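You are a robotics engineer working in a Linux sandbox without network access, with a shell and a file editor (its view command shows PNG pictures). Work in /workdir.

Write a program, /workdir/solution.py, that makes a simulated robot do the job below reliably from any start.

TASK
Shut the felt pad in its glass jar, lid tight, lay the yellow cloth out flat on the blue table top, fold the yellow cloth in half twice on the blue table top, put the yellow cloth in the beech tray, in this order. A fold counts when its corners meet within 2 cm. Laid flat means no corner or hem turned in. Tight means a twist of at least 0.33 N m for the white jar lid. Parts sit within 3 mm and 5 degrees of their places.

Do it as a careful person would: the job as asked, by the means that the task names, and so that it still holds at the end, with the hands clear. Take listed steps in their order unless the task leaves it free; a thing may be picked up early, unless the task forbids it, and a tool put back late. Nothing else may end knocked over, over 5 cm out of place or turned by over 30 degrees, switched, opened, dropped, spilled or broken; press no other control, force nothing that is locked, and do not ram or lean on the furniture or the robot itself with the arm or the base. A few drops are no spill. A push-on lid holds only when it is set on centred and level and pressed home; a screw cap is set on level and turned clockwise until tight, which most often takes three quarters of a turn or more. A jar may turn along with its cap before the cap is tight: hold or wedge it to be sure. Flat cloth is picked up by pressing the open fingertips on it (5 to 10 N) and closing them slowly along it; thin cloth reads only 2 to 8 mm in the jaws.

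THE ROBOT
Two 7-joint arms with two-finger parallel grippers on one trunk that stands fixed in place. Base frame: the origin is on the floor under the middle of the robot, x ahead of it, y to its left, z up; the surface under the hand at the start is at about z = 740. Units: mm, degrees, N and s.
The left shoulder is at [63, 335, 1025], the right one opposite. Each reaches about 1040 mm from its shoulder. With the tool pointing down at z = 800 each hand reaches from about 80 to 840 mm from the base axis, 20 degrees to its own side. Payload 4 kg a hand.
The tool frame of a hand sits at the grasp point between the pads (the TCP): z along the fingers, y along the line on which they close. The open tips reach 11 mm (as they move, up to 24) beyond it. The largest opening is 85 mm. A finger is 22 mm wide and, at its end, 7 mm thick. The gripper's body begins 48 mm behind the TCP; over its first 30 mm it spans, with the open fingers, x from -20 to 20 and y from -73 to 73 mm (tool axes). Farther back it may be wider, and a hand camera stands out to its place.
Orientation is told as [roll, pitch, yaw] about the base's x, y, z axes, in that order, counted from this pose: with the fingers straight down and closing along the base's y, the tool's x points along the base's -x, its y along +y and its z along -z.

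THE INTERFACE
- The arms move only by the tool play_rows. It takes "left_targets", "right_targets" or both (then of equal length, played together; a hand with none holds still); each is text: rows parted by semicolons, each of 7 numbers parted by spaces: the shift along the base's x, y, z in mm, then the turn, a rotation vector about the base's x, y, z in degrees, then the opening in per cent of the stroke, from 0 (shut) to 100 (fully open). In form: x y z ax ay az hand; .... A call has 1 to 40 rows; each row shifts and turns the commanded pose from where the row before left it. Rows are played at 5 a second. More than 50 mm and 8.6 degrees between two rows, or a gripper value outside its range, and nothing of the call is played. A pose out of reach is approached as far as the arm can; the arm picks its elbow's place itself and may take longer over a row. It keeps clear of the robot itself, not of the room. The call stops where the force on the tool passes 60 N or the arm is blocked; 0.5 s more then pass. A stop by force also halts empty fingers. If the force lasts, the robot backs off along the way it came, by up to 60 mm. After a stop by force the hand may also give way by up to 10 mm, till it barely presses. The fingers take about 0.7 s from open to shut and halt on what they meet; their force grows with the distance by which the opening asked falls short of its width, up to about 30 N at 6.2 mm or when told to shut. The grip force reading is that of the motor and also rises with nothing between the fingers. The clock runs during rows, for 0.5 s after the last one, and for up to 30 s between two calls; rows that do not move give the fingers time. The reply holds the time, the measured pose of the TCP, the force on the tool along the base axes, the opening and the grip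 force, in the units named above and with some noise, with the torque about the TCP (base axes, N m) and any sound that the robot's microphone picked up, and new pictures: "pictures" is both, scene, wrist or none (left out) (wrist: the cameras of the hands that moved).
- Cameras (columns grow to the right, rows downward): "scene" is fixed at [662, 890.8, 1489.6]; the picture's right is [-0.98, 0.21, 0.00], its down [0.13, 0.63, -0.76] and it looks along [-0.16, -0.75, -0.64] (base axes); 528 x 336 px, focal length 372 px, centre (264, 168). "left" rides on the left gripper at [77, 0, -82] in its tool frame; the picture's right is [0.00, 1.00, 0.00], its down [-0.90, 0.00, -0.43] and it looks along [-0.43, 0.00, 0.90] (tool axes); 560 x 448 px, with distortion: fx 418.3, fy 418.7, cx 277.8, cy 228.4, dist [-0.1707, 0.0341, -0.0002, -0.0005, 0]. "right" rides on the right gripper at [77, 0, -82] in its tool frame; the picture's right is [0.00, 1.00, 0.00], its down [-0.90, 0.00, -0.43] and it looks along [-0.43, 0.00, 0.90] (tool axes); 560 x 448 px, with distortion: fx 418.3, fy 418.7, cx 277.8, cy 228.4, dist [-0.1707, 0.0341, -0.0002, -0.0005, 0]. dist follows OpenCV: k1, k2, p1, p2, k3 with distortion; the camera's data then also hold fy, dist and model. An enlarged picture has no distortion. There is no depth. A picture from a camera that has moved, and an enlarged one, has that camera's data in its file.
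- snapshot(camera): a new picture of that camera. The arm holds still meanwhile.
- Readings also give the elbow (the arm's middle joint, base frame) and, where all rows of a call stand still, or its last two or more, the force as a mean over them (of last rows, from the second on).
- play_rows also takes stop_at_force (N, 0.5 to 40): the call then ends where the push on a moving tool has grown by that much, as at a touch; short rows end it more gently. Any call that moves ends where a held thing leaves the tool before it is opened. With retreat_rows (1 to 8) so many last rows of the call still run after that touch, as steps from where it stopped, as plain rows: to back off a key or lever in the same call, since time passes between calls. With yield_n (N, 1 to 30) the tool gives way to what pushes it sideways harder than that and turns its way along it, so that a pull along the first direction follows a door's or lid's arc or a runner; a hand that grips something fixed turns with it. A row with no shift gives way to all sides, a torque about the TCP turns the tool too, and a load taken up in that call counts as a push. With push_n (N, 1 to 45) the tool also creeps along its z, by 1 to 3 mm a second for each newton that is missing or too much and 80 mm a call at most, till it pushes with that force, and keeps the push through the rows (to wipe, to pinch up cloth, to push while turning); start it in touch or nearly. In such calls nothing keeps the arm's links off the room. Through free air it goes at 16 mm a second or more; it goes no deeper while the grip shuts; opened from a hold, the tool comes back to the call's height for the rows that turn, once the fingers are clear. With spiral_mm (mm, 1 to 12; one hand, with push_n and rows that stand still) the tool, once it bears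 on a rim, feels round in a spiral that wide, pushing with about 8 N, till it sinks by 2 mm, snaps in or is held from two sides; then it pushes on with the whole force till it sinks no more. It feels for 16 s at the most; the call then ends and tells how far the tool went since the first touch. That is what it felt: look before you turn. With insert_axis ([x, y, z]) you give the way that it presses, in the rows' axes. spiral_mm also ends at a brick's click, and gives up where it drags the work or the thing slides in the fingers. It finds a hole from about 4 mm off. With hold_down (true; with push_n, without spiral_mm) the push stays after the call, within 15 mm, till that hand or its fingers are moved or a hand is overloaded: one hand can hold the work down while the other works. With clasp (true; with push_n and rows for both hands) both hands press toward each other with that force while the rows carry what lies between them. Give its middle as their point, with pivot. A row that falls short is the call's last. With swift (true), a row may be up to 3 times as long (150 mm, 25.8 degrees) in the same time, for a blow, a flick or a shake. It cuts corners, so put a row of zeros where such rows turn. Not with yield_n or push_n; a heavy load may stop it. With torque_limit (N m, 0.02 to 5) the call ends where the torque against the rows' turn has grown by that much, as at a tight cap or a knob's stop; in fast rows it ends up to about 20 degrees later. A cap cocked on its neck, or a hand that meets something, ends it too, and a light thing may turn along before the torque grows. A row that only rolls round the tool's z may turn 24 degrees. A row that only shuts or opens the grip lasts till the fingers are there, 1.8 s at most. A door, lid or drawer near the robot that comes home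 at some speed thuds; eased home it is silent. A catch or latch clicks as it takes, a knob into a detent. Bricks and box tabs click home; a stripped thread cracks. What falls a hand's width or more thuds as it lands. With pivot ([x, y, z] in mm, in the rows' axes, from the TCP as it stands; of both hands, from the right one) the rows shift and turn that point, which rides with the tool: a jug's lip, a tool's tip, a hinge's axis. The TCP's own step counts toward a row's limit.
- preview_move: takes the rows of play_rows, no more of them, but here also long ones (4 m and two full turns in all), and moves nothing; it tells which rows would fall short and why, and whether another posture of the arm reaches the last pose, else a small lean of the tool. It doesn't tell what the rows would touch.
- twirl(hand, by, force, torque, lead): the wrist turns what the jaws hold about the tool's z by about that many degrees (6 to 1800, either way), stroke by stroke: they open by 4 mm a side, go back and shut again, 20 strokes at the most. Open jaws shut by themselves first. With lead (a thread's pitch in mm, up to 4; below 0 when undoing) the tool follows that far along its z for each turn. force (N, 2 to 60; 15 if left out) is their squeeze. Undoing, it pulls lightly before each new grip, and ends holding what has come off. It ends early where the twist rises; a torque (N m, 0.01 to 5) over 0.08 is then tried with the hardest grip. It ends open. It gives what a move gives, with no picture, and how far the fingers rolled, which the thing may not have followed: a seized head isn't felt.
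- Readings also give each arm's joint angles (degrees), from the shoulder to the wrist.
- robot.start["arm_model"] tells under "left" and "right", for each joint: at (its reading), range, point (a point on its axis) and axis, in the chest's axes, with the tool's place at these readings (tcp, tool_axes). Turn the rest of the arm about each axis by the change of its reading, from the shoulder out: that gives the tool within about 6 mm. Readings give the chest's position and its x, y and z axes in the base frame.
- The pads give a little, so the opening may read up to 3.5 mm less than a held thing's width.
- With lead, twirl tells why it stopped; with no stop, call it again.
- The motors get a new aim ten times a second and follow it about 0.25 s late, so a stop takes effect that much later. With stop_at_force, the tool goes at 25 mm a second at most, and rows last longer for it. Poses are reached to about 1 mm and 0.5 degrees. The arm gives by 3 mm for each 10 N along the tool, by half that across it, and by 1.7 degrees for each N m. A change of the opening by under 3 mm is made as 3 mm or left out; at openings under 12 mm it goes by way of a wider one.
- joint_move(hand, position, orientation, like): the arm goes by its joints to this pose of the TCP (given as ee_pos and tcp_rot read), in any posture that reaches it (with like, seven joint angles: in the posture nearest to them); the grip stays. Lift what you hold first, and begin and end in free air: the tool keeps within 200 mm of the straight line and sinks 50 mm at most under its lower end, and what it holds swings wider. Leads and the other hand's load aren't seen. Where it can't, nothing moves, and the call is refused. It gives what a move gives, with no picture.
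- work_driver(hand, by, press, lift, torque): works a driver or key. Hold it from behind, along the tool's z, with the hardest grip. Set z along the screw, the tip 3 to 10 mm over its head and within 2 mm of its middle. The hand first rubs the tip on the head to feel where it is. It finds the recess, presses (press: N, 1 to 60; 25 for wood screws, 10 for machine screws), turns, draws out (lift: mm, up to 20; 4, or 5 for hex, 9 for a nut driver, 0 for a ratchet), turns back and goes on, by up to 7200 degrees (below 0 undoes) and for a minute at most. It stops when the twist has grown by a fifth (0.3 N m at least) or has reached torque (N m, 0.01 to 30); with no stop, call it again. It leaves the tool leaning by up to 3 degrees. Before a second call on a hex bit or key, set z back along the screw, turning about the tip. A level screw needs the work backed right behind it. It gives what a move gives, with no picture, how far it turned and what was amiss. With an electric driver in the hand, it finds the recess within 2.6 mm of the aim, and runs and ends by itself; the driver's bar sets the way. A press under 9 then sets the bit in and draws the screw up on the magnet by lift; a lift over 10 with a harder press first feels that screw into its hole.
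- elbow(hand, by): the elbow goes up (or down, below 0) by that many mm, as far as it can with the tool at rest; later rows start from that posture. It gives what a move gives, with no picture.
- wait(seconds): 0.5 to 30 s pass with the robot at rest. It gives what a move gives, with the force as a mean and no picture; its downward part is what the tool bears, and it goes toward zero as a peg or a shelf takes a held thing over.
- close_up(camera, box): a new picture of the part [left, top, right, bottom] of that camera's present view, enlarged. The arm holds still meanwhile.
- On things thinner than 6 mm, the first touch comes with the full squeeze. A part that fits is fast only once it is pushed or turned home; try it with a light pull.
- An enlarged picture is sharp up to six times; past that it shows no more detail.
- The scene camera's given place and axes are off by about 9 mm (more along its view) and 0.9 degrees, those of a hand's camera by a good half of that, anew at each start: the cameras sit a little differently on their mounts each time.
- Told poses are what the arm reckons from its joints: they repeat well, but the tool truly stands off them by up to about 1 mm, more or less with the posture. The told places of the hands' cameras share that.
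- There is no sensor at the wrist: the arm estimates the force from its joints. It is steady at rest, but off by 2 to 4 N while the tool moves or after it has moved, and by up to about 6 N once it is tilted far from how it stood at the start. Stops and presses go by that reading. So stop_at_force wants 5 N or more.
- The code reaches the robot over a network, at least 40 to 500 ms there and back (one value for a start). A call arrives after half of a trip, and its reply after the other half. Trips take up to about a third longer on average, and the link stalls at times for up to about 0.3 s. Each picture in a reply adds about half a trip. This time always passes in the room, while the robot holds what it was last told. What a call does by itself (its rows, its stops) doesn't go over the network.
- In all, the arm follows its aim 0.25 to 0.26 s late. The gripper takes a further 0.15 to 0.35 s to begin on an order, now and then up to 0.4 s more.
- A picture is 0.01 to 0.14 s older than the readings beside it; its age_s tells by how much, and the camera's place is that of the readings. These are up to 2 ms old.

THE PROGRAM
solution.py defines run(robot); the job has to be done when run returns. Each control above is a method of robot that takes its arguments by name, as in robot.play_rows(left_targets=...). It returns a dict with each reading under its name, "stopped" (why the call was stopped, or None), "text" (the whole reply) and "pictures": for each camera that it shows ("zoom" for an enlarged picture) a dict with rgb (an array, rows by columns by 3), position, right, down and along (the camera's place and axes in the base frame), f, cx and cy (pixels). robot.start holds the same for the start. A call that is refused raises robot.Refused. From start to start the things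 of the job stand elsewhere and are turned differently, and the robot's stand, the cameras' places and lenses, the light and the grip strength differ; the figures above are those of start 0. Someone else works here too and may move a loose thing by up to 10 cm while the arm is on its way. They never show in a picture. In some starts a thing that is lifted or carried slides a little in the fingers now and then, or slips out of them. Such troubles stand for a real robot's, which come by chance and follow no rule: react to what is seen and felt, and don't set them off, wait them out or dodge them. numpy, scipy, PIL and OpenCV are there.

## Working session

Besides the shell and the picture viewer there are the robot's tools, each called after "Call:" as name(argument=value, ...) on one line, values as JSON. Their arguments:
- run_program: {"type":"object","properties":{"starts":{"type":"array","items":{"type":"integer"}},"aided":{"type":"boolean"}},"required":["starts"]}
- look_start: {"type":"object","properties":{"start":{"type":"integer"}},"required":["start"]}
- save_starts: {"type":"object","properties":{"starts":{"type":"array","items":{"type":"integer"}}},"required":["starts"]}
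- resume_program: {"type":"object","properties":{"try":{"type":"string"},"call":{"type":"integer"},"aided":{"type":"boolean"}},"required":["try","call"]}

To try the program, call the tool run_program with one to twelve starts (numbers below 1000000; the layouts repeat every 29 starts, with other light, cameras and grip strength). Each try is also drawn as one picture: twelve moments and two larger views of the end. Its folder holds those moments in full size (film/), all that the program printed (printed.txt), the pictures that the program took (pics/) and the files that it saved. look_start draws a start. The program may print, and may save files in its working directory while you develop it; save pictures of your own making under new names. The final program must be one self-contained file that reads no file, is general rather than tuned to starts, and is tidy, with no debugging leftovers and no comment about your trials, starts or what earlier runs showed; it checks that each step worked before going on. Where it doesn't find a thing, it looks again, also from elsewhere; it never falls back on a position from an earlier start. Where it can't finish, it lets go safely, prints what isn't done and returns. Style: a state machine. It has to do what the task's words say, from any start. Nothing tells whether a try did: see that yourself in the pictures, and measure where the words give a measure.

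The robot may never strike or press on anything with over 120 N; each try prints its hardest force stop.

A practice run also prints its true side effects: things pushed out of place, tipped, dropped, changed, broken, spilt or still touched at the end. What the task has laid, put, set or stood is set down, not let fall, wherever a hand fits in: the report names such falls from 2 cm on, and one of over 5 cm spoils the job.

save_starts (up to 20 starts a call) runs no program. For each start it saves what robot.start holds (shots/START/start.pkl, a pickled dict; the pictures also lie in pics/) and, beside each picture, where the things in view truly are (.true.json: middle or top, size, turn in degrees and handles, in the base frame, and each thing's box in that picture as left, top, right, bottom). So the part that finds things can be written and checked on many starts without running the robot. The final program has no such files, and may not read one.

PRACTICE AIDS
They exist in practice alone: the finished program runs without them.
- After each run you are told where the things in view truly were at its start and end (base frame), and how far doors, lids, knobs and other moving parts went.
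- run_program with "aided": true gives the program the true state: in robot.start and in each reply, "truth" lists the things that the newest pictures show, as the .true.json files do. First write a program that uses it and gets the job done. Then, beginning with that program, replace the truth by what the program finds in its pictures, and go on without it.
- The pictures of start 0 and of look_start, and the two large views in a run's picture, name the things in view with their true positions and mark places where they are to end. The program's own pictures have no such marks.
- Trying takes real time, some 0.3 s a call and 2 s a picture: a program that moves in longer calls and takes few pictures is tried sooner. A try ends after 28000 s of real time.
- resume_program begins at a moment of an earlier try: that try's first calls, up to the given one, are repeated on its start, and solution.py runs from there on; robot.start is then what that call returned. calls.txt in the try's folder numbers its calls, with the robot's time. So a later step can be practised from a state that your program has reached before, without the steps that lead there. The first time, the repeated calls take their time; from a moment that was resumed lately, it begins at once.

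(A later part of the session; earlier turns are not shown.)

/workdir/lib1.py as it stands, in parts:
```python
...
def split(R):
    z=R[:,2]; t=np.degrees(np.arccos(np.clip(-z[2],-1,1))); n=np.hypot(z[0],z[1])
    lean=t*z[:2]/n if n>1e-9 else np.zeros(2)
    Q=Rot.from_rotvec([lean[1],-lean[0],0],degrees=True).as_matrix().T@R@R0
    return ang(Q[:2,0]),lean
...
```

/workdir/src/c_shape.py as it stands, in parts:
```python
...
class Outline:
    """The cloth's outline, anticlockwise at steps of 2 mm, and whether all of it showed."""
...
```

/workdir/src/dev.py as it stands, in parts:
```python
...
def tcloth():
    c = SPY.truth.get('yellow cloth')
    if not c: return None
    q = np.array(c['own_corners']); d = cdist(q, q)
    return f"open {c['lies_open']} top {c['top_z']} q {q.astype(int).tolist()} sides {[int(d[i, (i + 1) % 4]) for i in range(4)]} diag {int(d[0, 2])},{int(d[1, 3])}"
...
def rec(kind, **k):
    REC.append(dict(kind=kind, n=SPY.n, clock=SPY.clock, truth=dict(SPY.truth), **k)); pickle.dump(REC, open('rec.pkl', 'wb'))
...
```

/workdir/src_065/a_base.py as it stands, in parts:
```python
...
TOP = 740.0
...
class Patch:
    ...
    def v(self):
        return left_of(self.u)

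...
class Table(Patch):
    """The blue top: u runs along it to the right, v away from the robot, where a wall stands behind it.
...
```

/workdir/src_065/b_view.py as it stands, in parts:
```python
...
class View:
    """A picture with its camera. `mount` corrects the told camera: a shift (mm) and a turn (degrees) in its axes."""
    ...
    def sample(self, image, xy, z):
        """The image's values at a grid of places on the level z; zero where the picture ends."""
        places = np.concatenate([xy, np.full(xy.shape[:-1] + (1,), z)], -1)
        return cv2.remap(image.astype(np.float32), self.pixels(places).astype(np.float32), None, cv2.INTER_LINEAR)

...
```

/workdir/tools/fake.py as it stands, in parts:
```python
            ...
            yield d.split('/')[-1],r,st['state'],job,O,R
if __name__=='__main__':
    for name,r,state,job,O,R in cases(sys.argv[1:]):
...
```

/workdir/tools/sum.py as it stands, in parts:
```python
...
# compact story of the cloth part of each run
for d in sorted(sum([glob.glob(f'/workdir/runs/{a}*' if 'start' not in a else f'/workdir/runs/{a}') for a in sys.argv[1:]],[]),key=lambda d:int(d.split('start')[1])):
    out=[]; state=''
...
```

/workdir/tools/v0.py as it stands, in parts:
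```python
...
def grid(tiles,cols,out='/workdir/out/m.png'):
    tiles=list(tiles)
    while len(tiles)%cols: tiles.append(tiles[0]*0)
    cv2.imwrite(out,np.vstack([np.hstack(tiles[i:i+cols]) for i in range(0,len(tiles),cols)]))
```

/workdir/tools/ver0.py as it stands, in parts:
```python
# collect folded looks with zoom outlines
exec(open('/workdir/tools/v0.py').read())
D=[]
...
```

```bash
cd /workdir && cat src/a_base.py
```

```text
"""Shut the pad in its jar, lay the cloth flat, fold it twice and put it in the tray."""
import heapq
import itertools
from dataclasses import dataclass, field, replace
from functools import cached_property, lru_cache, partial

import cv2
import numpy as np
from scipy import ndimage
from scipy.optimize import least_squares
from scipy.spatial.distance import cdist
from scipy.spatial.transform import Rotation

SIDES = ("left", "right")
OTHER = {"left": "right", "right": "left"}
SHOULDER = {"left": np.array([63.0, 335.0, 1025.0]), "right": np.array([63.0, -335.0, 1025.0])}
UPPER_ARM, FOREARM, WRIST = 420.8, 314.3, 309.5
STROKE = 85.0
TOP = 740.0
TRAVEL = TOP + 150.0
CAMERA = np.array([77.0, 0.0, -82.0])
UP = np.array([0.0, 0.0, 1.0])
DOWN = [0.0, 0.0, -1.0]
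BLUE_TINTS = np.array([-0.28, -0.38])
TRAY_RIM, TRAY_FLOOR, TRAY_HALF = TOP + 35.0, TOP + 6.0, np.array([130.0, 125.0])
TOP_HALF = np.array([500.0, 232.0])
CLOTH = np.array([376.0, 347.0])

# Balls (x, y, z, radius) in the tool frame that enclose a hand and its camera.
HAND = np.array([[0, 0, 8, 16], [0, 45, -55, 28], [0, -45, -55, 28], [0, 0, -125, 42], [-38, 0, -105, 24],
                 [80, 0, -100, 24], [55, 22, -155, 30], [55, -22, -155, 30], [0, 0, -220, 46],
                 [0, 0, -WRIST, 52]], float)
RADII = np.concatenate([HAND[:, 3], [76.0], np.full(9, 60.0)])  # with those round the shoulder and the links
STAND = np.array([165.0, 470.0, 890.0])  # the front, the ends and the top of the plate that the arms stand on
POST = 45.0  # the room to be left round the robot's middle


class Trouble(Exception):
    """A step did not work; the state machine decides how to go on."""


# ---------------------------------------------------------------- geometry

def norm(v):
    return float(np.linalg.norm(v))


def unit(v):
    return np.asarray(v, float) / max(norm(v), 1e-9)


def wrap(angle):
    return (angle + 180.0) % 360.0 - 180.0


def bearing(v):
    return float(np.degrees(np.arctan2(v[1], v[0])))


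def ray(angle):
    return np.array([np.cos(np.radians(angle)), np.sin(np.radians(angle))])


def left_of(v):
    return np.array([-v[1], v[0]])


def turned(v, angle):
    c, s = ray(angle)
    return c * np.asarray(v) + s * left_of(v)


def at(xy, z):
    return np.array([xy[0], xy[1], z], float)


def tip_length(gap):
    """How far the fingertips stand beyond the TCP at this opening."""
    return float(np.interp(gap, [0, 25, 40, 58, 72, 85], [24, 23.4, 22, 19, 15.5, 11]))


def leaning(lean):
    return cv2.Rodrigues(np.radians([lean[1], -lean[0], 0.0]))[0]


@lru_cache(maxsize=50000)
def tool_axes(heading, *lean):
    c, s = ray(heading)
    return leaning(lean) @ np.array([[c, s, 0.0], [s, -c, 0.0], [0.0, 0.0, -1.0]])


@dataclass
class Pose:
    """TCP place, bearing of the camera side, the way (degrees) that the fingers lean from straight down,
    and how much the pose is disliked where there is a choice."""
    p: np.ndarray
    heading: float
    lean: np.ndarray = (0.0, 0.0)
    cost: float = 0.0

    def __post_init__(self):
        self.p, self.lean = np.array(self.p, float), np.array(self.lean, float)

    @property
    def axes(self):
        return tool_axes(float(self.heading), *self.lean.tolist())

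    @staticmethod
    def of(p, axes):
        z = axes[:, 2]
        lean = np.degrees(np.arctan2(norm(z[:2]), -z[2])) * unit(z[:2])
        return Pose(p, bearing((leaning(lean).T @ axes)[:, 0]), lean)

    def shifted(self, d):
        return replace(self, p=self.p + d)

    def raised(self, dz):
        return self.shifted(UP * dz)

    def carrying(self, local):
        """The pose that puts this point of the tool, and not the TCP, at the place."""
        return self.shifted(-self.axes @ local)


def read_pose(reply, side):
    turn = Rotation.from_euler("xyz", reply[side + "_tcp_rot"], degrees=True).as_matrix()
    return Pose.of(reply[side + "_ee_pos"], turn @ np.diag([-1.0, 1.0, -1.0]))


def azimuth(side, p):
    return bearing(np.asarray(p)[:2] - SHOULDER[side][:2])


def spin(side, pose):
    return wrap(pose.heading - azimuth(side, pose.p))


def turn_about(a, b, axis):
    return np.degrees(np.arctan2((np.cross(a, b) * axis).sum(-1), (a * b).sum(-1)))


def units(vectors):
    return vectors / np.maximum(np.linalg.norm(vectors, axis=-1, keepdims=True), 1e-9)


def postures(side, poses):
    """For each pose, with the elbow up: whether the arm reaches it, its joint angles, and balls that enclose it."""
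    p, axes = np.array([pose.p for pose in poses]), np.array([pose.axes for pose in poses])
    span = p - WRIST * axes[:, :, 2] - SHOULDER[side]
    d = np.linalg.norm(span, axis=1, keepdims=True)
    along = np.clip((UPPER_ARM ** 2 - FOREARM ** 2 + d * d) / (2 * d), 0.0, UPPER_ARM)
    upper = span / d * along + units(UP - span * span[:, 2:] / d ** 2) * np.sqrt(UPPER_ARM ** 2 - along ** 2)
    fore = units(span - upper)
    hinge = units(np.cross(UP, span))
    bend = units(np.cross(fore, axes[:, :, 2]))
    bend[(bend * hinge).sum(1) < -0.3] *= -1.0
    mirror = 1.0 if side == "left" else -1.0
    joints = np.column_stack([
        -mirror * np.degrees(np.arctan2(span[:, 1], span[:, 0])), turn_about(UP, upper, hinge), np.zeros(len(p)),
        turn_about(upper, fore, hinge), mirror * turn_about(hinge, bend, fore), turn_about(fore, axes[:, :, 2], bend),
        mirror * turn_about(-bend, axes[:, :, 1], axes[:, :, 2])])
    reached = (d[:, 0] > 255.0) & (d[:, 0] < 722.0) & (np.abs(joints[:, [0, 5, 6]]) < [125.0, 110.0, 160.0]).all(1)
    links = [SHOULDER[side] + upper * part for part in (0.0, 0.2, 0.4, 0.6, 0.8, 1.0)]
    links += [SHOULDER[side] + upper + (span - upper) * part for part in (0.2, 0.4, 0.6, 0.8)]
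    centres = np.concatenate([p[:, None] + np.einsum("nij,kj->nki", axes, HAND[:, :3]), np.stack(links, 1)], 1)
    return reached, joints, centres


def arm_gaps(left, right, tips=True):
    """The gap between the two arms, for each pairing of their sets of balls; with or without the fingertips."""
    apart = cdist(left.reshape(-1, 3), right.reshape(-1, 3)).reshape(len(left), len(RADII), len(right), len(RADII))
    skip = 0 if tips else 1
    return (apart - RADII[:, None, None] - RADII)[:, skip:, :, skip:].min(axis=(1, 3))


@dataclass
class Patch:
    """A level rectangle with the axes u and v."""
    centre: np.ndarray
    u: np.ndarray
    half: np.ndarray

    @property
    def v(self):
        return left_of(self.u)

    def point(self, u, v):
        return self.centre + u * self.u + v * self.v

    @property
    def corners(self):
        return np.array([self.point(*self.half * signs) for signs in ((-1, -1), (1, -1), (1, 1), (-1, 1))])

    def local(self, xy):
        return (np.asarray(xy, float)[..., :2] - self.centre) @ np.array([self.u, self.v]).T

    def margin(self, xy):
        """How far inside of the edges the outermost of these points lies."""
        return float((self.half - np.abs(self.local(xy))).min())

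    def grid(self, step, border=0.0):
        """Places all over it, in columns along u and rows along v."""
        u, v = np.meshgrid(*(np.arange(-size, size + 1e-6, step) for size in self.half + border))
        return self.centre + u[..., None] * self.u + v[..., None] * self.v

    @staticmethod
    def around(points):
        """The smallest one round the points, with u along its longer side."""
        centre, size, angle = cv2.minAreaRect(np.asarray(points, np.float32))
        return Patch(np.array(centre), ray(angle + 90.0 * (size[0] < size[1])), np.array([max(size), min(size)]) / 2)


@dataclass
class Table(Patch):
    """The blue top: u runs along it to the right, v away from the robot, where a wall stands behind it.
    What the hands have to keep off is given as upright cylinders: x, y, top, radius."""
    things: np.ndarray = field(default_factory=lambda: np.zeros((0, 4)))

    @staticmethod
    def around(points):
        top = Patch.around(points)
        return Table(top.centre, top.u if top.v @ top.centre > 0 else -top.u, top.half)

    def room(self, centres, radii):
        """For each set of balls, its distance from the nearest of the things."""
        if not len(self.things):
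            return np.full(len(centres), np.inf)
        beside = cdist(centres.reshape(-1, 3)[:, :2], self.things[:, :2]).reshape(*centres.shape[:2], -1) - self.things[:, 3]
        above = centres[:, :, 2:] - self.things[:, 2]
        return (np.hypot(np.maximum(beside, 0.0), np.maximum(above, 0.0)) - radii[:, None]).min(axis=(1, 2))

    def possible(self, side, poses, gap=0.0):
        """Those of the poses that the arm reaches without touching anything, the cheapest first, and the balls for each."""
        if not poses:
            return [], []
        reached, joints, balls = postures(side, poses)
        off_wall = (self.local(balls)[:, :, 1] + RADII).max(1) < self.half[1] + 6.0
        off_top = (balls[:, 1:, 2] - RADII[1:]).min(1) > TOP + 2.0
        off_stand = ((np.dstack([balls[:, :, 0], np.abs(balls[:, :, 1]), balls[:, :, 2]]) - STAND).max(2) > RADII).all(1)
        off_post = (np.linalg.norm(balls[:, :, :2], axis=2) > RADII + POST).all(1)
        kept = np.flatnonzero(reached & off_wall & off_top & off_stand & off_post)
        if not len(kept):
            return [], []
        fingers = np.array([[0.0, k * (gap / 2 + out), tip_length(gap) - back] for k in (-1, 1) for out, back in ((2, 9), (10, 36))])
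        centres = np.array([poses[i].p + fingers @ poses[i].axes.T for i in kept])
        room = self.room(np.concatenate([centres, balls[kept, 1:len(HAND)]], 1),
                         np.concatenate([[10.0, 15.0, 10.0, 15.0], HAND[1:, 3]]))
        costs = np.maximum(0.0, 20.0 - room) + np.maximum(0.0, 38.0 - joints[kept, 3])
        found = [(replace(poses[i], cost=poses[i].cost + cost), i) for i, cost, free in zip(kept, costs, room) if free > 1.0]
        found.sort(key=lambda item: item[0].cost)
        return [pose for pose, _ in found], balls[[i for _, i in found]]

    def rest(self, side):
        """Where an arm waits, out to its own side."""
        out = 1.0 if side == "left" else -1.0
        way = out * (25.0 + 1.3 * max(0.0, out * bearing(self.v)))
        return Pose(at(SHOULDER[side][:2] + 390.0 * ray(way), 1060.0), way)

    def first(self, side, poses, gap=0.0):
        """The cheapest possible one of the poses, with the other arm at rest; or None."""
        poses, balls = self.possible(side, list(poses), gap)
        resting = postures(OTHER[side], [self.rest(OTHER[side])])[2]
        return next((pose for pose, arm in zip(poses, balls) if arm_gaps(arm[None], resting)[0, 0] > 20.0), None)

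    def clear(self, side, pose):
        """The pose taken up and back to where the hand can travel and turn."""
        back = max(0.0, self.local(pose.p)[1] - self.half[1] + 150.0)
        pose = pose.shifted(at(-back * self.v, max(0.0, TRAVEL - pose.p[2])))
        span = pose.p - WRIST * pose.axes[:, 2] - SHOULDER[side]
        return pose.shifted(at(-unit(span[:2]) * 1.2 * max(0.0, norm(span) - 712.0), 0.0))

    def way(self, side, start, goal, gap=STROKE):
        """The steps from one pose to another by way of free air."""
        return [Step(self.clear(side, start)), Step(self.clear(side, goal), gap), Step(goal)]

    def choose(self, offers, gap=0.0, apart=12.0):
        """Of the poses on offer for one or both hands, the cheapest possible that keep the arms apart; or None."""
        if len(offers) == 1:
            found = {side: self.first(side, poses, gap) for side, poses in offers.items()}
            return found if all(found.values()) else None
        found = {side: self.possible(side, poses, gap) for side, poses in offers.items()}
        if not all(poses for poses, _ in found.values()):
            return None
        (left, left_balls), (right, right_balls) = ((found[side][0][:28], found[side][1][:28]) for side in SIDES)
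        gaps = arm_gaps(left_balls, right_balls)
        cost = np.add.outer([pose.cost for pose in left], [pose.cost for pose in right])
        cost = cost + 0.6 * np.clip(apart + 30.0 - gaps, 0.0, None) + 1e6 * (gaps < apart)
        i, j = np.unravel_index(cost.argmin(), cost.shape)
        return None if cost[i, j] >= 1e6 else {"left": left[i], "right": right[j]}


# ---------------------------------------------------------------- motion

@dataclass
class Step:
    """A straight stretch of a hand's way. No pose: stand still. No gap: keep the grip."""
    pose: Pose = None
    gap: float = None
    speed: float = 230.0
    rows: int = 1
    ramp: bool = False


def rows_between(start, goal, swing, first_gap, last_gap, count):
    """Rows of shift, turn and opening (mm) from one pose to another, the heading changing by `swing`."""
    rows, axes = [], start.axes
    for part in np.arange(1, count + 1) / count:
        tool = Pose(goal.p, start.heading + swing * part, start.lean + (goal.lean - start.lean) * part).axes
        rows.append([*(goal.p - start.p) / count, *Rotation.from_matrix(tool @ axes.T).as_rotvec(degrees=True),
                     first_gap + (last_gap - first_gap) * part])
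        axes = tool
    return rows


def targets(rows, part):
    """A part of each hand's rows as the robot takes them."""
    def text(row):
        return " ".join(f"{x:.3f}" for x in (*row[:6], np.clip(100.0 * row[6] / STROKE, 0.0, 100.0)))

    return {side + "_targets": "; ".join(map(text, rows[side][part])) for side in rows}


class Arms:
    """Plays ways of one or both hands as rows, and keeps the newest readings."""

    def __init__(self, robot):
        self.robot = robot
        self.reply = robot.start
        self.asked = {side: STROKE for side in SIDES}

    def pose(self, side):
        return read_pose(self.reply, side)

    def gap(self, side):
        return self.reply[side + "_finger_gap"]

    def grip(self, side):
        return self.reply[side + "_grasp_force"]

    def force(self, side):
        return np.array(self.reply[side + "_contact_force"], float)

    def call(self, control, **arguments):
        try:
            reply = getattr(self.robot, control)(**arguments)
        except self.robot.Refused as refusal:
            raise Trouble(f"{control} was refused: {refusal}")
        if "left_ee_pos" in reply:
            self.reply = reply
        return reply

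    def play(self, ways, pictures="none", **options):
        """Plays lists of steps, side by side; returns why the robot stopped early, or None."""
        rows = self._rows(ways)
        self.asked.update({side: rows[side][-1][-1] for side in ways})
        total = len(next(iter(rows.values())))
        for first in range(0, total, 40):
            reply = self.call("play_rows", pictures=pictures if first + 40 >= total else "none",
                              **targets(rows, slice(first, first + 40)), **options)
            if reply["stopped"]:
                return reply["stopped"]
        return None

    def can_play(self, ways):
        """Asks the robot whether its arms could go these ways from where they stand."""
        try:
            return "fall short" not in self.call("preview_move", **targets(self._rows(ways, coarse=True), slice(40)))["text"]
        except Trouble:
            return False

    def _rows(self, ways, coarse=False):
        now = {side: (self.pose(side), self._spin(side), self.asked[side]) for side in ways}
        rows = {side: [] for side in ways}
        for steps in itertools.zip_longest(*ways.values(), fillvalue=Step()):
            stretches, count = {}, 1
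            for side, step in zip(ways, steps):
                start, start_spin, gap = now[side]
                goal = step.pose or start
                now[side] = (goal, spin(side, goal) if step.pose else start_spin, gap if step.gap is None else step.gap)
                swing = wrap(azimuth(side, goal.p) - azimuth(side, start.p)) + now[side][1] - start_spin
                turn = 6.0 * max(norm(row[3:6]) for row in rows_between(start, goal, swing, gap, gap, 6))
                wanted = turn / 45.0 if coarse else max(step.rows, norm(goal.p - start.p) / (step.speed / 5), turn / 7.6)
                count = max(count, int(np.ceil(wanted - 1e-6)))
                stretches[side] = (start, goal, swing, gap if step.ramp else now[side][2], now[side][2])
            for side in ways:
                rows[side] += rows_between(*stretches[side], count)
        return rows

    def _spin(self, side):
        """The hand's heading from its arm's azimuth, counted on the side that the last joint stands on."""
        pose = self.pose(side)
        joint = self.reply[side + "_joint angles"][6] * (-1.0 if side == "left" else 1.0)
        return joint + wrap(spin(side, pose) - joint)

    def go(self, ways, tolerance=6.0, **options):
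        """Plays the ways through free air and makes sure that the hands got to their ends."""
        stopped = self.play(ways, **options)
        goals = {side: [step for step in way if step.pose][-1:] for side, way in ways.items()}
        goals = {side: way for side, way in goals.items() if way}
        if not stopped and self._miss(goals) > tolerance:
            stopped = self.play(goals, **options)
        if stopped or self._miss(goals) > tolerance:
            raise Trouble(stopped or "a hand fell short of its aim")

    def _miss(self, goals):
        misses = [max(norm(way[0].pose.p - self.pose(side).p),
                      np.degrees(Rotation.from_matrix(way[0].pose.axes @ self.pose(side).axes.T).magnitude()))
                  for side, way in goals.items()]
        return max(misses, default=0.0)

    def swing(self, side, pose):
        """Goes to a pose in free air by the joints, ending with the elbow up."""
        angles = Rotation.from_matrix(pose.axes @ np.diag([-1.0, 1.0, -1.0])).as_euler("xyz", degrees=True)
        self.call("joint_move", hand=side, position=pose.p.round(1).tolist(), orientation=angles.round(2).tolist(),
                  like=postures(side, [pose])[1][0].round(1).tolist())
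```

```bash
cd /workdir && cat tools/v0.py; cat src/b_view.py src/c_shape.py; cat src/e_cell.py
```

```text
import pickle,json,glob,os,sys,numpy as np,cv2
for f in os.environ.get('SRC','a_base.py b_view.py c_shape.py d_plan.py').split(): exec(open('/workdir/src/'+f).read())
np.set_printoptions(precision=2, suppress=True, linewidth=200)
def pic(f):
    p=json.load(open(f[:-4]+'.json')); p['rgb']=cv2.imread(f)[:,:,::-1].copy(); return p
def truth(s):
    T={}
    for f in glob.glob(f'/workdir/shots/{s}/pics/*.true.json'):
        for t in json.load(open(f))['things']: T[t['name']]=t
    return T
LAY=json.load(open('/workdir/tools/layouts.json'))
def view(f,mount=np.zeros(6)):
    p=pic(f); c=View(p).colour_cast(); return View(p,mount,cast=c if c is not None else (0,0))
def ttable(s):
    t=LAY[str(s%29)]['blue table top']; u=ray(t['yaw']); c=np.array(t['top'][:2],float)
    return Table(c,u if left_of(u)@c>0 else -u,np.array([492,229.]))
def old_looks():
    import re
    for f in sorted(glob.glob('/workdir/runs/01[45]_*/log.txt')):
        d=os.path.dirname(f); s=int(d.split('start')[-1])
        P=[f for f in sorted(glob.glob(d+'/pics/*_left.png')) if os.path.exists(f.replace('_left','_scene')) and not os.path.exists(f.replace('_left','_right'))]
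        M=re.findall(r'CLOTH (look\d|fold1) (\[\[.*\]\]) open ([\d.]+)',open(f).read())
        for p,m in zip(P,M): yield s,p,np.array(json.loads(m[1]),float),float(m[2]),m[0]
def draw(O,T,q=None,size=300,scale=2.0,marks=()):
    xy=Patch(O.middle,T.u,np.full(2,size*scale/2)).grid(scale)[:size,:size]
    im=O.view.sample(O.view.picture['rgb'],xy,TOP+2).astype(np.uint8)[::-1,:,::-1].copy()
    px=lambda p:(int((p[:2]-O.middle)@T.u/scale+size/2),int(size/2-(p[:2]-O.middle)@T.v/scale))
    for p in O.points[::3]: cv2.circle(im,px(p),0,(0,0,0),-1)
    if q is not None:
        for k,p in enumerate(q): cv2.circle(im,px(p),5,(0,0,255) if p[2]<747 else (255,0,255),1)
    return im,px
def grid(tiles,cols,out='/workdir/out/m.png'):
    tiles=list(tiles)
    while len(tiles)%cols: tiles.append(tiles[0]*0)
    cv2.imwrite(out,np.vstack([np.hstack(tiles[i:i+cols]) for i in range(0,len(tiles),cols)]))


# ---------------------------------------------------------------- pictures

class View:
    """A picture with its camera. `mount` corrects the told camera: a shift (mm) and a turn (degrees) in its axes."""

    def __init__(self, picture, mount=np.zeros(6), cast=(0.0, 0.0)):
        self.picture, self.cast = picture, np.array(cast, np.float32)
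        told = np.array([picture["right"], picture["down"], picture["along"]], float).T
        self.position = np.asarray(picture["position"], float) + told @ mount[:3]
        self.axes = told @ cv2.Rodrigues(np.radians(mount[3:]))[0]
        self.lens = np.array([[picture["f"], 0.0, picture["cx"]], [0.0, picture.get("fy", picture["f"]), picture["cy"]],
                              [0.0, 0.0, 1.0]])
        self.distortion = np.array(picture.get("dist", np.zeros(5)), float)

    def pixels(self, points):
        """Where these points show in the picture."""
        local = (np.asarray(points, float) - self.position) @ self.axes
        plane = np.clip(local[..., :2] / np.maximum(local[..., 2:], 1e-3), -1.5, 1.5)
        x, y, r2 = plane[..., 0], plane[..., 1], (plane ** 2).sum(-1)
        k1, k2, p1, p2, k3 = self.distortion
        scale = 1.0 + r2 * (k1 + r2 * (k2 + r2 * k3))
        bent = np.stack([x * scale + 2 * p1 * x * y + p2 * (r2 + 2 * x * x),
                         y * scale + p1 * (r2 + 2 * y * y) + 2 * p2 * x * y], -1)
        return np.where(r2[..., None] < 1.5, bent * np.diag(self.lens)[:2] + self.lens[:2, 2] - 0.5, -1e3)

    def ground(self, pixels, z):
        """Where the rays through these pixels meet the level z."""
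        plane = cv2.undistortPoints(np.asarray(pixels, float).reshape(-1, 1, 2) + 0.5, self.lens, self.distortion)[:, 0]
        rays = np.column_stack([plane, np.ones(len(plane))]) @ self.axes.T
        return (self.position + rays * (z - self.position[2]) / np.minimum(rays[:, 2:], -1e-3))[:, :2]

    def sample(self, image, xy, z):
        """The image's values at a grid of places on the level z; zero where the picture ends."""
        places = np.concatenate([xy, np.full(xy.shape[:-1] + (1,), z)], -1)
        return cv2.remap(image.astype(np.float32), self.pixels(places).astype(np.float32), None, cv2.INTER_LINEAR)

    @cached_property
    def logs(self):
        return np.log(cv2.GaussianBlur(self.picture["rgb"].astype(np.float32), (0, 0), 0.7) + 4.0)

    @cached_property
    def tints(self):
        """How red (against green) and how yellow (green against blue) each pixel is; grey has neither."""
        return -np.diff(self.logs, axis=2) - self.cast

    @cached_property
    def light(self):
        """Brightness on a log scale, counted from that of the blue top."""
        light = self.logs.mean(2)
        return light - np.median(light[self.blue] if self.blue.any() else light)

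    @cached_property
    def blue(self):
        return (self.tints.sum(2) < -0.42) & (self.picture["rgb"][..., 2] > 35)

    @cached_property
    def yellow(self):
        red, yellow = self.tints.transpose(2, 0, 1)
        return (yellow > 0.22) & (red < 0.42 * yellow) & (red > -0.05) & (self.light > -1.3)

    @cached_property
    def wooden(self):
        red, yellow = self.tints.transpose(2, 0, 1)
        return (yellow > 0.18) & (red >= 0.42 * yellow) & (self.light > -1.0)

    @cached_property
    def orange(self):
        return self.wooden & (self.tints.sum(2) > 0.68)

    @cached_property
    def white(self):
        return (np.abs(self.tints).max(2) < 0.14) & (self.light > 0.1)

    @cached_property
    def hidden(self):
        """Where the black fingers or the picture's border hide the top."""
        grey = (np.abs(self.tints).max(2) < 0.2) & (self.light < 0.3)
        grey = ndimage.binary_opening(grey, iterations=2)
        labels = ndimage.label(grey)[0]
        hidden = np.isin(labels, labels[-3][labels[-3] > 0])
        hidden[[0, -1]] = hidden[:, [0, -1]] = True
        return hidden

    def colour_cast(self):
        """The camera's cast, told by the blue top; None if too little of it shows."""
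        if self.blue.sum() < 6000:
            return None
        return self.cast + np.median(self.tints[self.blue], axis=0) - BLUE_TINTS


def blobs(mask, least=20):
    """The outlines of a mask's patches in pixels, the largest first."""
    outlines = cv2.findContours(mask.astype(np.uint8), cv2.RETR_EXTERNAL, cv2.CHAIN_APPROX_NONE)[0]
    return [outline[:, 0] for outline in sorted(outlines, key=cv2.contourArea, reverse=True)
            if cv2.contourArea(outline) >= least]


@dataclass(frozen=True)
class Disc:
    """A round thing: the level at which it is looked for and its radius there, its outer radius and its height,
    the TCP's level for gripping it, and the opening asked for then."""
    name: str
    level: float
    mark: float
    radius: float
    height: float
    grip: float
    squeeze: float


JAR = Disc("jar", TOP + 60.0, 25.3, 29.0, 60.0, TOP + 48.0, 0.0)
PAD = Disc("pad", TOP + 14.0, 17.0, 17.0, 24.0, TOP + 37.0, 27.0)
LID = Disc("lid", TOP + 13.5, 29.0, 29.3, 14.0, TOP + 23.0, 0.0)
SHUT_JAR = Disc("shut jar", TOP + 63.0, 29.0, 29.3, 66.0, TOP + 48.0, 0.0)
SHOWN = {JAR: 0.36, PAD: 0.3, LID: 0.5, SHUT_JAR: 0.5}  # the least score of a thing that is there


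def find_disc(view, disc, table, near=None, within=130.0, least=1.0, tray=None):
    """The middle of the jar's dark rim, the white lid or the orange pad, and how well it shows (0 to 1).
    The part `least` of it has to be in the picture. It is not looked for in the tray."""
    step, area = (1.0, table) if near is None else (0.5, Patch(near, table.u, np.full(2, within)))
    xy = area.grid(step, 45.0)
    r = np.hypot(*np.meshgrid(*[np.arange(-44.0, 44.1, step)] * 2)).astype(np.float32)
    if disc is JAR:
        size = int(9 / step) | 1
        lines = cv2.morphologyEx(view.sample(view.light, xy, disc.level), cv2.MORPH_BLACKHAT, np.ones((size, size)))
        image, inner = np.clip(lines / 0.35, 0.0, 1.0), np.exp(-((r - disc.mark) / 1.2) ** 2)
        outer = ((np.abs(r - disc.mark) > 4.0) & (np.abs(r - disc.mark) < 9.0)).astype(np.float32)
    else:
        image = view.sample(view.orange if disc is PAD else view.white, xy, disc.level)
        inner, outer = (r < disc.mark).astype(np.float32), ((r > disc.mark) & (r < disc.mark + 12.0)).astype(np.float32)
    shown = view.sample(np.ones(view.light.shape), xy, disc.level)
    means = [cv2.filter2D(image, -1, part) / np.maximum(cv2.filter2D(shown, -1, part), least * part.sum())
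             for part in (inner, outer)]
    score = means[0] - means[1]
    score[(np.abs(table.local(xy)) > table.half - 8.0).any(-1) | (np.abs(area.local(xy)) > area.half).any(-1)] = 0.0
    if tray:
        score[(np.abs(tray.local(xy)) < tray.half + 15.0).all(-1)] = 0.0
    best = np.unravel_index(score.argmax(), score.shape)
    weights = np.clip(score - 0.9 * score[best], 0.0, None) * (np.linalg.norm(xy - xy[best], axis=-1) < 12.0) + 1e-12
    return (xy * weights[..., None]).sum((0, 1)) / weights.sum(), float(score[best])


def find_tray(view, table):
    """The tray by its rim, or None if it does not show whole."""
    xy = table.grid(2.0, 30.0)
    wood = ndimage.binary_fill_holes(view.sample(view.wooden, xy, TRAY_RIM) > 0.5)
    found = blobs(cv2.morphologyEx(wood.astype(np.uint8), cv2.MORPH_OPEN,
                                   cv2.getStructuringElement(cv2.MORPH_ELLIPSE, (31, 31))))
    tray = Patch.around(xy[found[0][:, 1], found[0][:, 0]]) if found else None
    return replace(tray, half=TRAY_HALF) if tray and np.abs(tray.half - TRAY_HALF).max() < 15.0 else None


@dataclass
class Corner:
    """A place on the cloth's outline to take it by: the way along the line to be held, the way into the cloth,
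    and the best angle between the latter and the line on which the fingers close. The fingers stand `inset` along
    that line, the outer one `outer` into the cloth. An `exact` pinch can't be turned or shifted to fit."""
    point: np.ndarray
    along: np.ndarray
    inward: np.ndarray
    angle: float = 0.0
    inset: float = 9.0
    outer: float = 7.0
    exact: bool = False
    loose: bool = False
    roll: float = 0.0


@dataclass
class Outline:
    """The cloth's outline, anticlockwise at steps of 2 mm, and whether all of it showed."""
    points: np.ndarray
    whole: bool = True

    @staticmethod
    def through(points, whole=True):
        points = np.vstack([points, points[:1]])
        lengths = np.concatenate([[0.0], np.cumsum(np.linalg.norm(np.diff(points, axis=0), axis=1))])
        marks = np.arange(0.0, lengths[-1], 2.0)
        return Outline(np.column_stack([np.interp(marks, lengths, points[:, k]) for k in (0, 1)]), whole)

    @staticmethod
    def find(view, table, level=TOP + 2.0):
        xy = table.grid(1.0, 60.0)
        yellow = ndimage.binary_closing(view.yellow, iterations=2)
        yellow &= ndimage.binary_dilation(ndimage.binary_erosion(yellow, iterations=2), iterations=5)
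        found = blobs(view.sample(yellow, xy, level) > 0.5, least=2500)
        if not found:
            return None
        rows, columns = found[0][::-1, 1], found[0][::-1, 0]
        hidden = view.sample(ndimage.binary_dilation(view.hidden, iterations=3), xy[rows, columns][None], level)[0] > 0
        on_top = (np.abs(table.local(xy[rows, columns])) < table.half - 8.0).all(1)
        points = ndimage.gaussian_filter1d(xy[rows, columns], 1.2, axis=0, mode="wrap")
        return Outline.through(points, not (hidden & on_top).any())

    @property
    def share(self):
        """The part of the cloth's full area that the outline encloses."""
        return cv2.contourArea(self.points.astype(np.float32)) / CLOTH.prod()

    @property
    def middle(self):
        moments = cv2.moments(self.points.astype(np.float32))
        return np.array([moments["m10"], moments["m01"]]) / moments["m00"]

    def depth(self, xy):
        """How far inside of the outline a place lies."""
        return cv2.pointPolygonTest(self.points.astype(np.float32), (float(xy[0]), float(xy[1])), True)

    def stretch(self, index, sense, start, end):
        """The points from start to end mm on from the index, forward (sense 1) or back (sense -1)."""
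        return self.points[(index + sense * np.arange(int(start / 2), int(end / 2) + 1)) % len(self.points)]

    def way(self, index, sense, start=6.0, end=36.0):
        """The way that the outline takes from the index."""
        run = self.stretch(index, sense, start, end)
        return unit(run[len(run) // 2:].mean(0) - run[:len(run) // 2].mean(0))

    def angle(self, index):
        """The inner angle of the outline at the index."""
        return (bearing(self.way(index, -1)) - bearing(self.way(index, 1))) % 360.0

    def tips(self, reach=7, apart=17):
        """The indices of the outline's outer corners, judged over `reach` steps to each side and so many steps apart."""
        before, after = self.points - np.roll(self.points, reach, 0), np.roll(self.points, -reach, 0) - self.points
        turns = wrap(np.degrees(np.arctan2(after[:, 1], after[:, 0]) - np.arctan2(before[:, 1], before[:, 0])))
        return np.flatnonzero((turns > 25.0) & (turns == ndimage.maximum_filter1d(turns, apart, mode="wrap")))

    def stagger(self, corner):
        """How far apart the tips of the layers show round this corner of a folded cloth."""
        tips = self.points[self.tips(3, 7)]
        tips = tips[np.linalg.norm(tips - corner, axis=1) < 70.0]
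        return cdist(tips, tips).max() if len(tips) else np.inf

    def straight(self, index, sense):
        """For how many mm the outline runs on from the index without a bend."""
        run = self.stretch(index, sense, 0.0, 410.0) - self.points[index]
        bows = np.abs(run @ left_of(units(run).T)) * (np.arange(len(run))[:, None] <= np.arange(len(run)))
        bent = bows.max(0) > 4.0 + 0.035 * np.linalg.norm(run, axis=1)
        return 2.0 * (np.argmax(bent) - 1 if bent.any() else len(run) - 1)

    def corner(self, first, second):
        """The corner that points out between two ways at right angles, by the stretches of outline next to it."""
        index = int((self.points @ (first + second)).argmax())
        near = self.stretch(index, 1, -40.0, 40.0)
        return first * np.percentile(near @ first, 88) + second * np.percentile(near @ second, 88)

    def corners(self):
        """The four corners of a roughly square-cornered outline, anticlockwise, starting with a long side."""
        box = Patch.around(self.points)
        return np.array([self.corner(box.u * i, box.v * j) for i, j in ((-1, -1), (1, -1), (1, 1), (-1, 1))])


def sides_of(corners):
    return np.linalg.norm(np.roll(corners, -1, 0) - corners, axis=1)


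def side_corners(corners, k):
    """The two corners of the side from the k-th corner of a rectangle to the next."""
    along = unit(corners[(k + 1) % 4] - corners[k])
    return [Corner(corners[k], along, left_of(along)), Corner(corners[(k + 1) % 4], -along, left_of(along))]


# ---------------------------------------------------------------- looking about

def view_offers(side, target, distance, spin_by=0.0, aim=(17.0, 0.0), slant=0.0):
    """Poses from which the hand's camera sees the target, as nearly `slant` from straight above as may be."""
    way = azimuth(side, target)
    for angle in np.arange(-16.0, 57.0, 8.0):
        down, out = ray(angle)
        lean = ray(way) * angle + turned(np.array(aim), way + spin_by)
        if norm(lean) < 66.0:
            yield Pose(target - distance * at(ray(way) * out, -down), way + spin_by, lean, abs(angle - slant)).carrying(CAMERA)


class Cell:
    """The arms and cameras, and what is known of the top and the things on it."""

    def __init__(self, robot):
        self.arms = Arms(robot)
        self.mounts = {camera: np.zeros(6) for camera in SIDES + ("scene",)}
        self.casts = {camera: np.zeros(2) for camera in self.mounts}
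        self.top = self.tray = self.outline = None
        self.blue, self.places = [], {}

    def table(self, without=(), cloth=False):
        """The top with the things that the hands have to keep off."""
        things = [[*xy, TOP + disc.height, disc.radius] for disc, xy in self.places.items() if disc not in without]
        if self.tray:
            rim = Outline.through(replace(self.tray, half=self.tray.half - 4.0).corners).points[::8]
            things += [[*xy, TRAY_RIM, 7.0] for xy in rim]
        if cloth and self.outline:
            spots = np.vstack([self.outline.points[::7], Patch.around(self.outline.points).grid(25.0).reshape(-1, 2)])
            depths = [self.outline.depth(xy) for xy in spots]
            things += [[*xy, TOP + min(25.0 + 1.2 * depth, 85.0), min(depth, 17.0) + 1.0]
                       for xy, depth in zip(spots, depths) if depth > -1.0]
        return replace(self.top, things=np.reshape(things, (-1, 4)))

    def nearer(self, xy):
        return min(SIDES, key=lambda side: norm(xy - SHOULDER[side][:2]))

    def view(self, camera):
        """The camera's picture from the newest reply, or else a new one."""
        picture = (self.arms.reply.get("pictures") or {}).get(camera)
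        if picture is None:
            picture = self.arms.call("snapshot", camera=camera)["pictures"][camera]
        cast = View(picture, cast=self.casts[camera]).colour_cast()
        if cast is not None:
            self.casts[camera] = cast
        return View(picture, self.mounts[camera], self.casts[camera])

    def enlarged(self, camera, view, outline):
        """The part of the camera's view that holds this outline."""
        pixels = view.pixels([at(xy, TOP) for xy in outline.points[::4]])
        box = np.clip([*pixels.min(0) - 25.0, *pixels.max(0) + 25.0], 0.0, np.tile(view.light.shape[::-1], 2))
        picture = self.arms.call("close_up", camera=camera, box=box.astype(int).tolist())["pictures"]["zoom"]
        return View(picture, self.mounts[camera], self.casts[camera])

    def away(self, side):
        return norm(self.arms.pose(side).p - self.top.rest(side).p) > 20.0

    def retire(self, sides=SIDES):
        """Takes these hands to rest: together, or else one by one, if need be by the joints."""
        arms = self.arms
        ways = {side: self.top.way(side, arms.pose(side), self.top.rest(side)) for side in sides if self.away(side)}
        if ways and arms.can_play(ways):
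            return arms.go(ways, tolerance=15.0)
        for side in sorted(ways, key=lambda side: not arms.can_play({side: ways[side]})):
            if arms.can_play({side: ways[side]}):
                arms.go({side: ways[side]}, tolerance=15.0)
            else:
                arms.swing(side, self.top.rest(side))

    def travel(self, goals, gap=STROKE, pictures="none"):
        """Takes empty hands to their goals, and any other to rest. Tells whether there was a way."""
        for _ in range(2):
            ways = {side: self.top.way(side, self.arms.pose(side), goals.get(side) or self.top.rest(side), gap) + [Step(rows=2)]
                    for side in SIDES if side in goals or self.away(side)}
            if self.arms.can_play(ways):
                self.arms.go(ways, pictures=pictures)
                return True
            self.retire()
        return False

    def look(self, side, target, distance, **how):
        """The view of a hand's camera on the target from this far or a little more; None if the hand can't get there."""
        for further in (0.0, 70.0, 140.0, 210.0):
            pose = self.table().first(side, view_offers(side, target, distance + further, **how))
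            if pose and pose.p[2] > TOP + 120.0 and self.travel({side: pose}, pictures="wrist"):
                return self.view(side)
        return None

    def find_top(self):
        """A first idea of the blue top, from the fixed camera; the arms may hide parts of it, each time others."""
        view = self.view("scene")
        self.blue += [view.ground(blob, TOP) for blob in blobs(ndimage.binary_opening(view.blue), least=600)[:2]]
        if not self.blue:
            raise Trouble("the blue top does not show")
        fits = (Table.around(np.vstack(parts)) for count in (1, 2, 3) for parts in itertools.combinations(self.blue, count))
        self.top = min(fits, key=lambda top: norm(top.half - TOP_HALF))

    def survey(self, shift=0.0):
        """Looks over the whole top, and measures it and the tray. Returns the views."""
        views = []
        for part in (0.5, 0.0, -0.55):
            xy = self.top.point(part * self.top.half[0] + shift, 0.0)
            views.append(self.look(self.nearer(xy), at(xy, TOP), 620.0, slant=8.0 + abs(shift) / 8.0))
        views = list(filter(None, views))
        if len(views) < 2:
            raise Trouble("the top can't be looked over")
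        edges = [view.ground(blob, TOP) for view in views for blob in blobs(ndimage.binary_opening(view.blue, iterations=2), 1500)]
        self.top = Table.around(np.vstack([edge for edge in edges if self.top.margin(edge.mean(0)) > 0.0]))
        self.tray = next(filter(None, (find_tray(view, self.top) for view in views)), self.tray)
        outlines = list(filter(None, (Outline.find(view, self.top) for view in views)))
        self.outline = max(outlines, key=lambda outline: (outline.whole, outline.share), default=None)
        return views

    def search(self, discs):
        """Looks for these things all over the top, from other places each time, till all have shown."""
        for shift in (0.0, -110.0, 110.0):
            views = self.survey(shift)
            found = {disc: max((find_disc(view, disc, self.top, tray=self.tray) for view in views), key=lambda hit: hit[1])
                     for disc in discs}
            self.places = {disc: xy for disc, (xy, score) in found.items() if score > SHOWN[disc]}
            if len(self.places) == len(discs) and self.tray:
                return True
        return False

    def spot(self, disc, view):
        """Looks for the thing near its last place; notes and returns how far it has gone, or raises Trouble."""
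        xy, score = find_disc(view, disc, self.top, self.places[disc]) if view else (None, 0.0)
        if score < SHOWN[disc]:
            raise Trouble(f"the {disc.name} does not show where it was")
        gone, self.places[disc] = norm(xy - self.places[disc]), xy
        return gone

    def calibrate(self, side, known):
        """Finds how the hand's camera truly sits, from views of the jar's rim; `known`: the jar's place is known well."""
        sights = []
        for distance, spin_by, aim in ((520.0, 0.0, (12.0, 20.0)), (520.0, 0.0, (12.0, -20.0)), (230.0, -60.0, (8.0, -12.0)),
                                       (230.0, 0.0, (34.0, 0.0)), (230.0, 60.0, (8.0, 12.0))):
            view = self.look(side, at(self.places[JAR], JAR.level), distance, spin_by=spin_by, aim=aim)
            if view is None:
                continue
            guesses = [View(view.picture, np.array([0.0, 0.0, forward, 0.0, 0.0, 0.0]), view.cast) for forward in range(-24, 25, 8)]
            (xy, score), view = max(((find_disc(guess, JAR, self.top, self.places[JAR], 40.0), guess) for guess in guesses),
                                    key=lambda hit: hit[0][1])
            if score > SHOWN[JAR]:
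                rim = at(xy, JAR.level)
                sights.append((view.picture, view.pixels(rim), 0.5 + norm(rim - view.position) / 700.0))

        def misfit(x):
            misses = [(View(picture, x[:6]).ground(pixel, JAR.level)[0] - self.places[JAR] - x[6:]) / spread
                      for picture, pixel, spread in sights]
            return np.concatenate(misses + [x[:3] / [3.5, 3.5, 7.0], x[3:6] / 0.4, x[6:] / (1.0 if known else 30.0)])

        fit = least_squares(misfit, np.zeros(8))
        if len(sights) >= (2 if known else 3) and np.abs(fit.fun[:-8]).max() < 3.5:
            self.mounts[side], self.places[JAR] = fit.x[:6], self.places[JAR] + fit.x[6:]
        elif not known:
            raise Trouble(f"the views of the jar from the {side} hand do not agree")

    def look_at_cloth(self, near, level, closely):
        """The cloth's whole outline, seen from above, and if wished enlarged; it is looked for round `near` first."""
        side, best = self.nearer(near), None
        for hand, distance, spin_by in ((side, 620.0, 0.0), (side, 680.0, 0.0), (side, 680.0, 40.0), (OTHER[side], 680.0, 0.0)):
            view = self.look(hand, at(near, TOP), distance, spin_by=spin_by, aim=(20.0, 0.0), slant=8.0)
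            outline = view and Outline.find(view, self.top, level)
            if outline:
                best, near = outline, Patch.around(outline.points).centre
                if outline.whole:
                    best = closely and Outline.find(self.enlarged(hand, view, outline), self.top, level) or outline
                    break
        if best is None:
            self.survey()
            best = self.outline
        if best is None:
            raise Trouble("the cloth does not show")
        self.outline = best
        return best

    def look_at_tray(self):
        view = self.look(self.nearer(self.tray.centre), at(self.tray.centre, TOP), 560.0, slant=8.0)
        tray = view and find_tray(view, self.top)
        if tray:
            self.tray = tray
        else:
            self.survey()

    def let_go(self):
        """Sets down whatever the hands may hold, opens them and takes them up."""
        arms = self.arms
        shut = [side for side in SIDES if arms.asked[side] < arms.gap(side) - 1.0]
        if shut and self.top:
            inward = max(60.0 - self.top.half[1] - self.top.local(arms.pose(side).p)[1] for side in shut)
            if inward > 45.0:
                arms.play({side: [Step(arms.pose(side).shifted(at(self.top.v * (inward + 60.0), 0.0)), speed=100.0)] for side in shut})
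            for side in shut:
                pose = arms.pose(side)
                arms.play({side: [Step(pose.raised(min(0.0, TOP + 27.0 - pose.p[2])), speed=100.0)]}, stop_at_force=7.0)
        arms.play({side: [Step(gap=min(STROKE, max(arms.gap(side) + 22.0, PINCH)), rows=5, ramp=True)] for side in SIDES})
        low = [side for side in SIDES if arms.pose(side).p[2] < TRAVEL]
        if low:
            arms.play({side: [Step(arms.pose(side).shifted(-45.0 * arms.pose(side).axes[:, 2] + 10.0 * UP), speed=100.0),
                              Step(arms.pose(side).shifted(-45.0 * arms.pose(side).axes[:, 2] + 110.0 * UP))] for side in low})
```

```bash
cd /workdir && cat > tools/zz.py <<'E'
# zz.py run ... : enlarged top views of the folded looks, contrast raised
exec(open('/workdir/tools/v0.py').read())
def ztile(r,name,W=620,span=260,gain=4.0):
    T=Table(*r['top']); v=View(r['zoom'],r['view']['mount'],r['view']['cast']); O=Outline(r['points']); c=O.middle
    t=r['truth'].get('yellow cloth'); q=np.array(t['own_corners'])
    if O.share>0.4: span=420
    sc=span/W; uu,vv=np.meshgrid((np.arange(W)-W/2)*sc,(W/2-np.arange(W))*sc); xy=c+uu[...,None]*T.u+vv[...,None]*T.v
    im=v.sample(v.picture['rgb'],xy,TOP+5); g=im[...,:2].mean(2); m=np.median(g[W//2-40:W//2+40,W//2-40:W//2+40])
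    im=np.clip(150+(g-m)/m*150*gain,0,255).astype(np.uint8); im=cv2.cvtColor(im,cv2.COLOR_GRAY2BGR)
    px=lambda p:(int((p[:2]-c)@T.u/sc+W/2),int(W/2-(p[:2]-c)@T.v/sc))
    for p in q: cv2.circle(im,px(p),3,(0,0,255),1); cv2.putText(im,str(int(p[2]-740)),(px(p)[0]+4,px(p)[1]),0,0.4,(0,255,0),1)
    cv2.putText(im,f"{name} n{r['n']} {O.share:.3f} {r['zoom']['rgb'].shape}",(2,12),0,0.45,(255,255,0),1)
    return im
if __name__=='__main__':
    tiles=[]
    for a in sys.argv[1:]:
        for d in sorted(glob.glob(f'/workdir/runs/{a}*')):
            R=pickle.load(open(f'{d}/rec.pkl','rb'))
            tiles+=[ztile(r,d.split('start')[1]) for r in R if r['kind']=='look' and r.get('crease') is not None and 'zoom' in r and (os.environ.get('K','q')=='q')==(Outline(r['points']).share<0.4)]
    grid(tiles,int(os.environ.get('C',3)))
E
python tools/zz.py 068_start119 068_start122 068_start135 067
```

```text
(no output)
```

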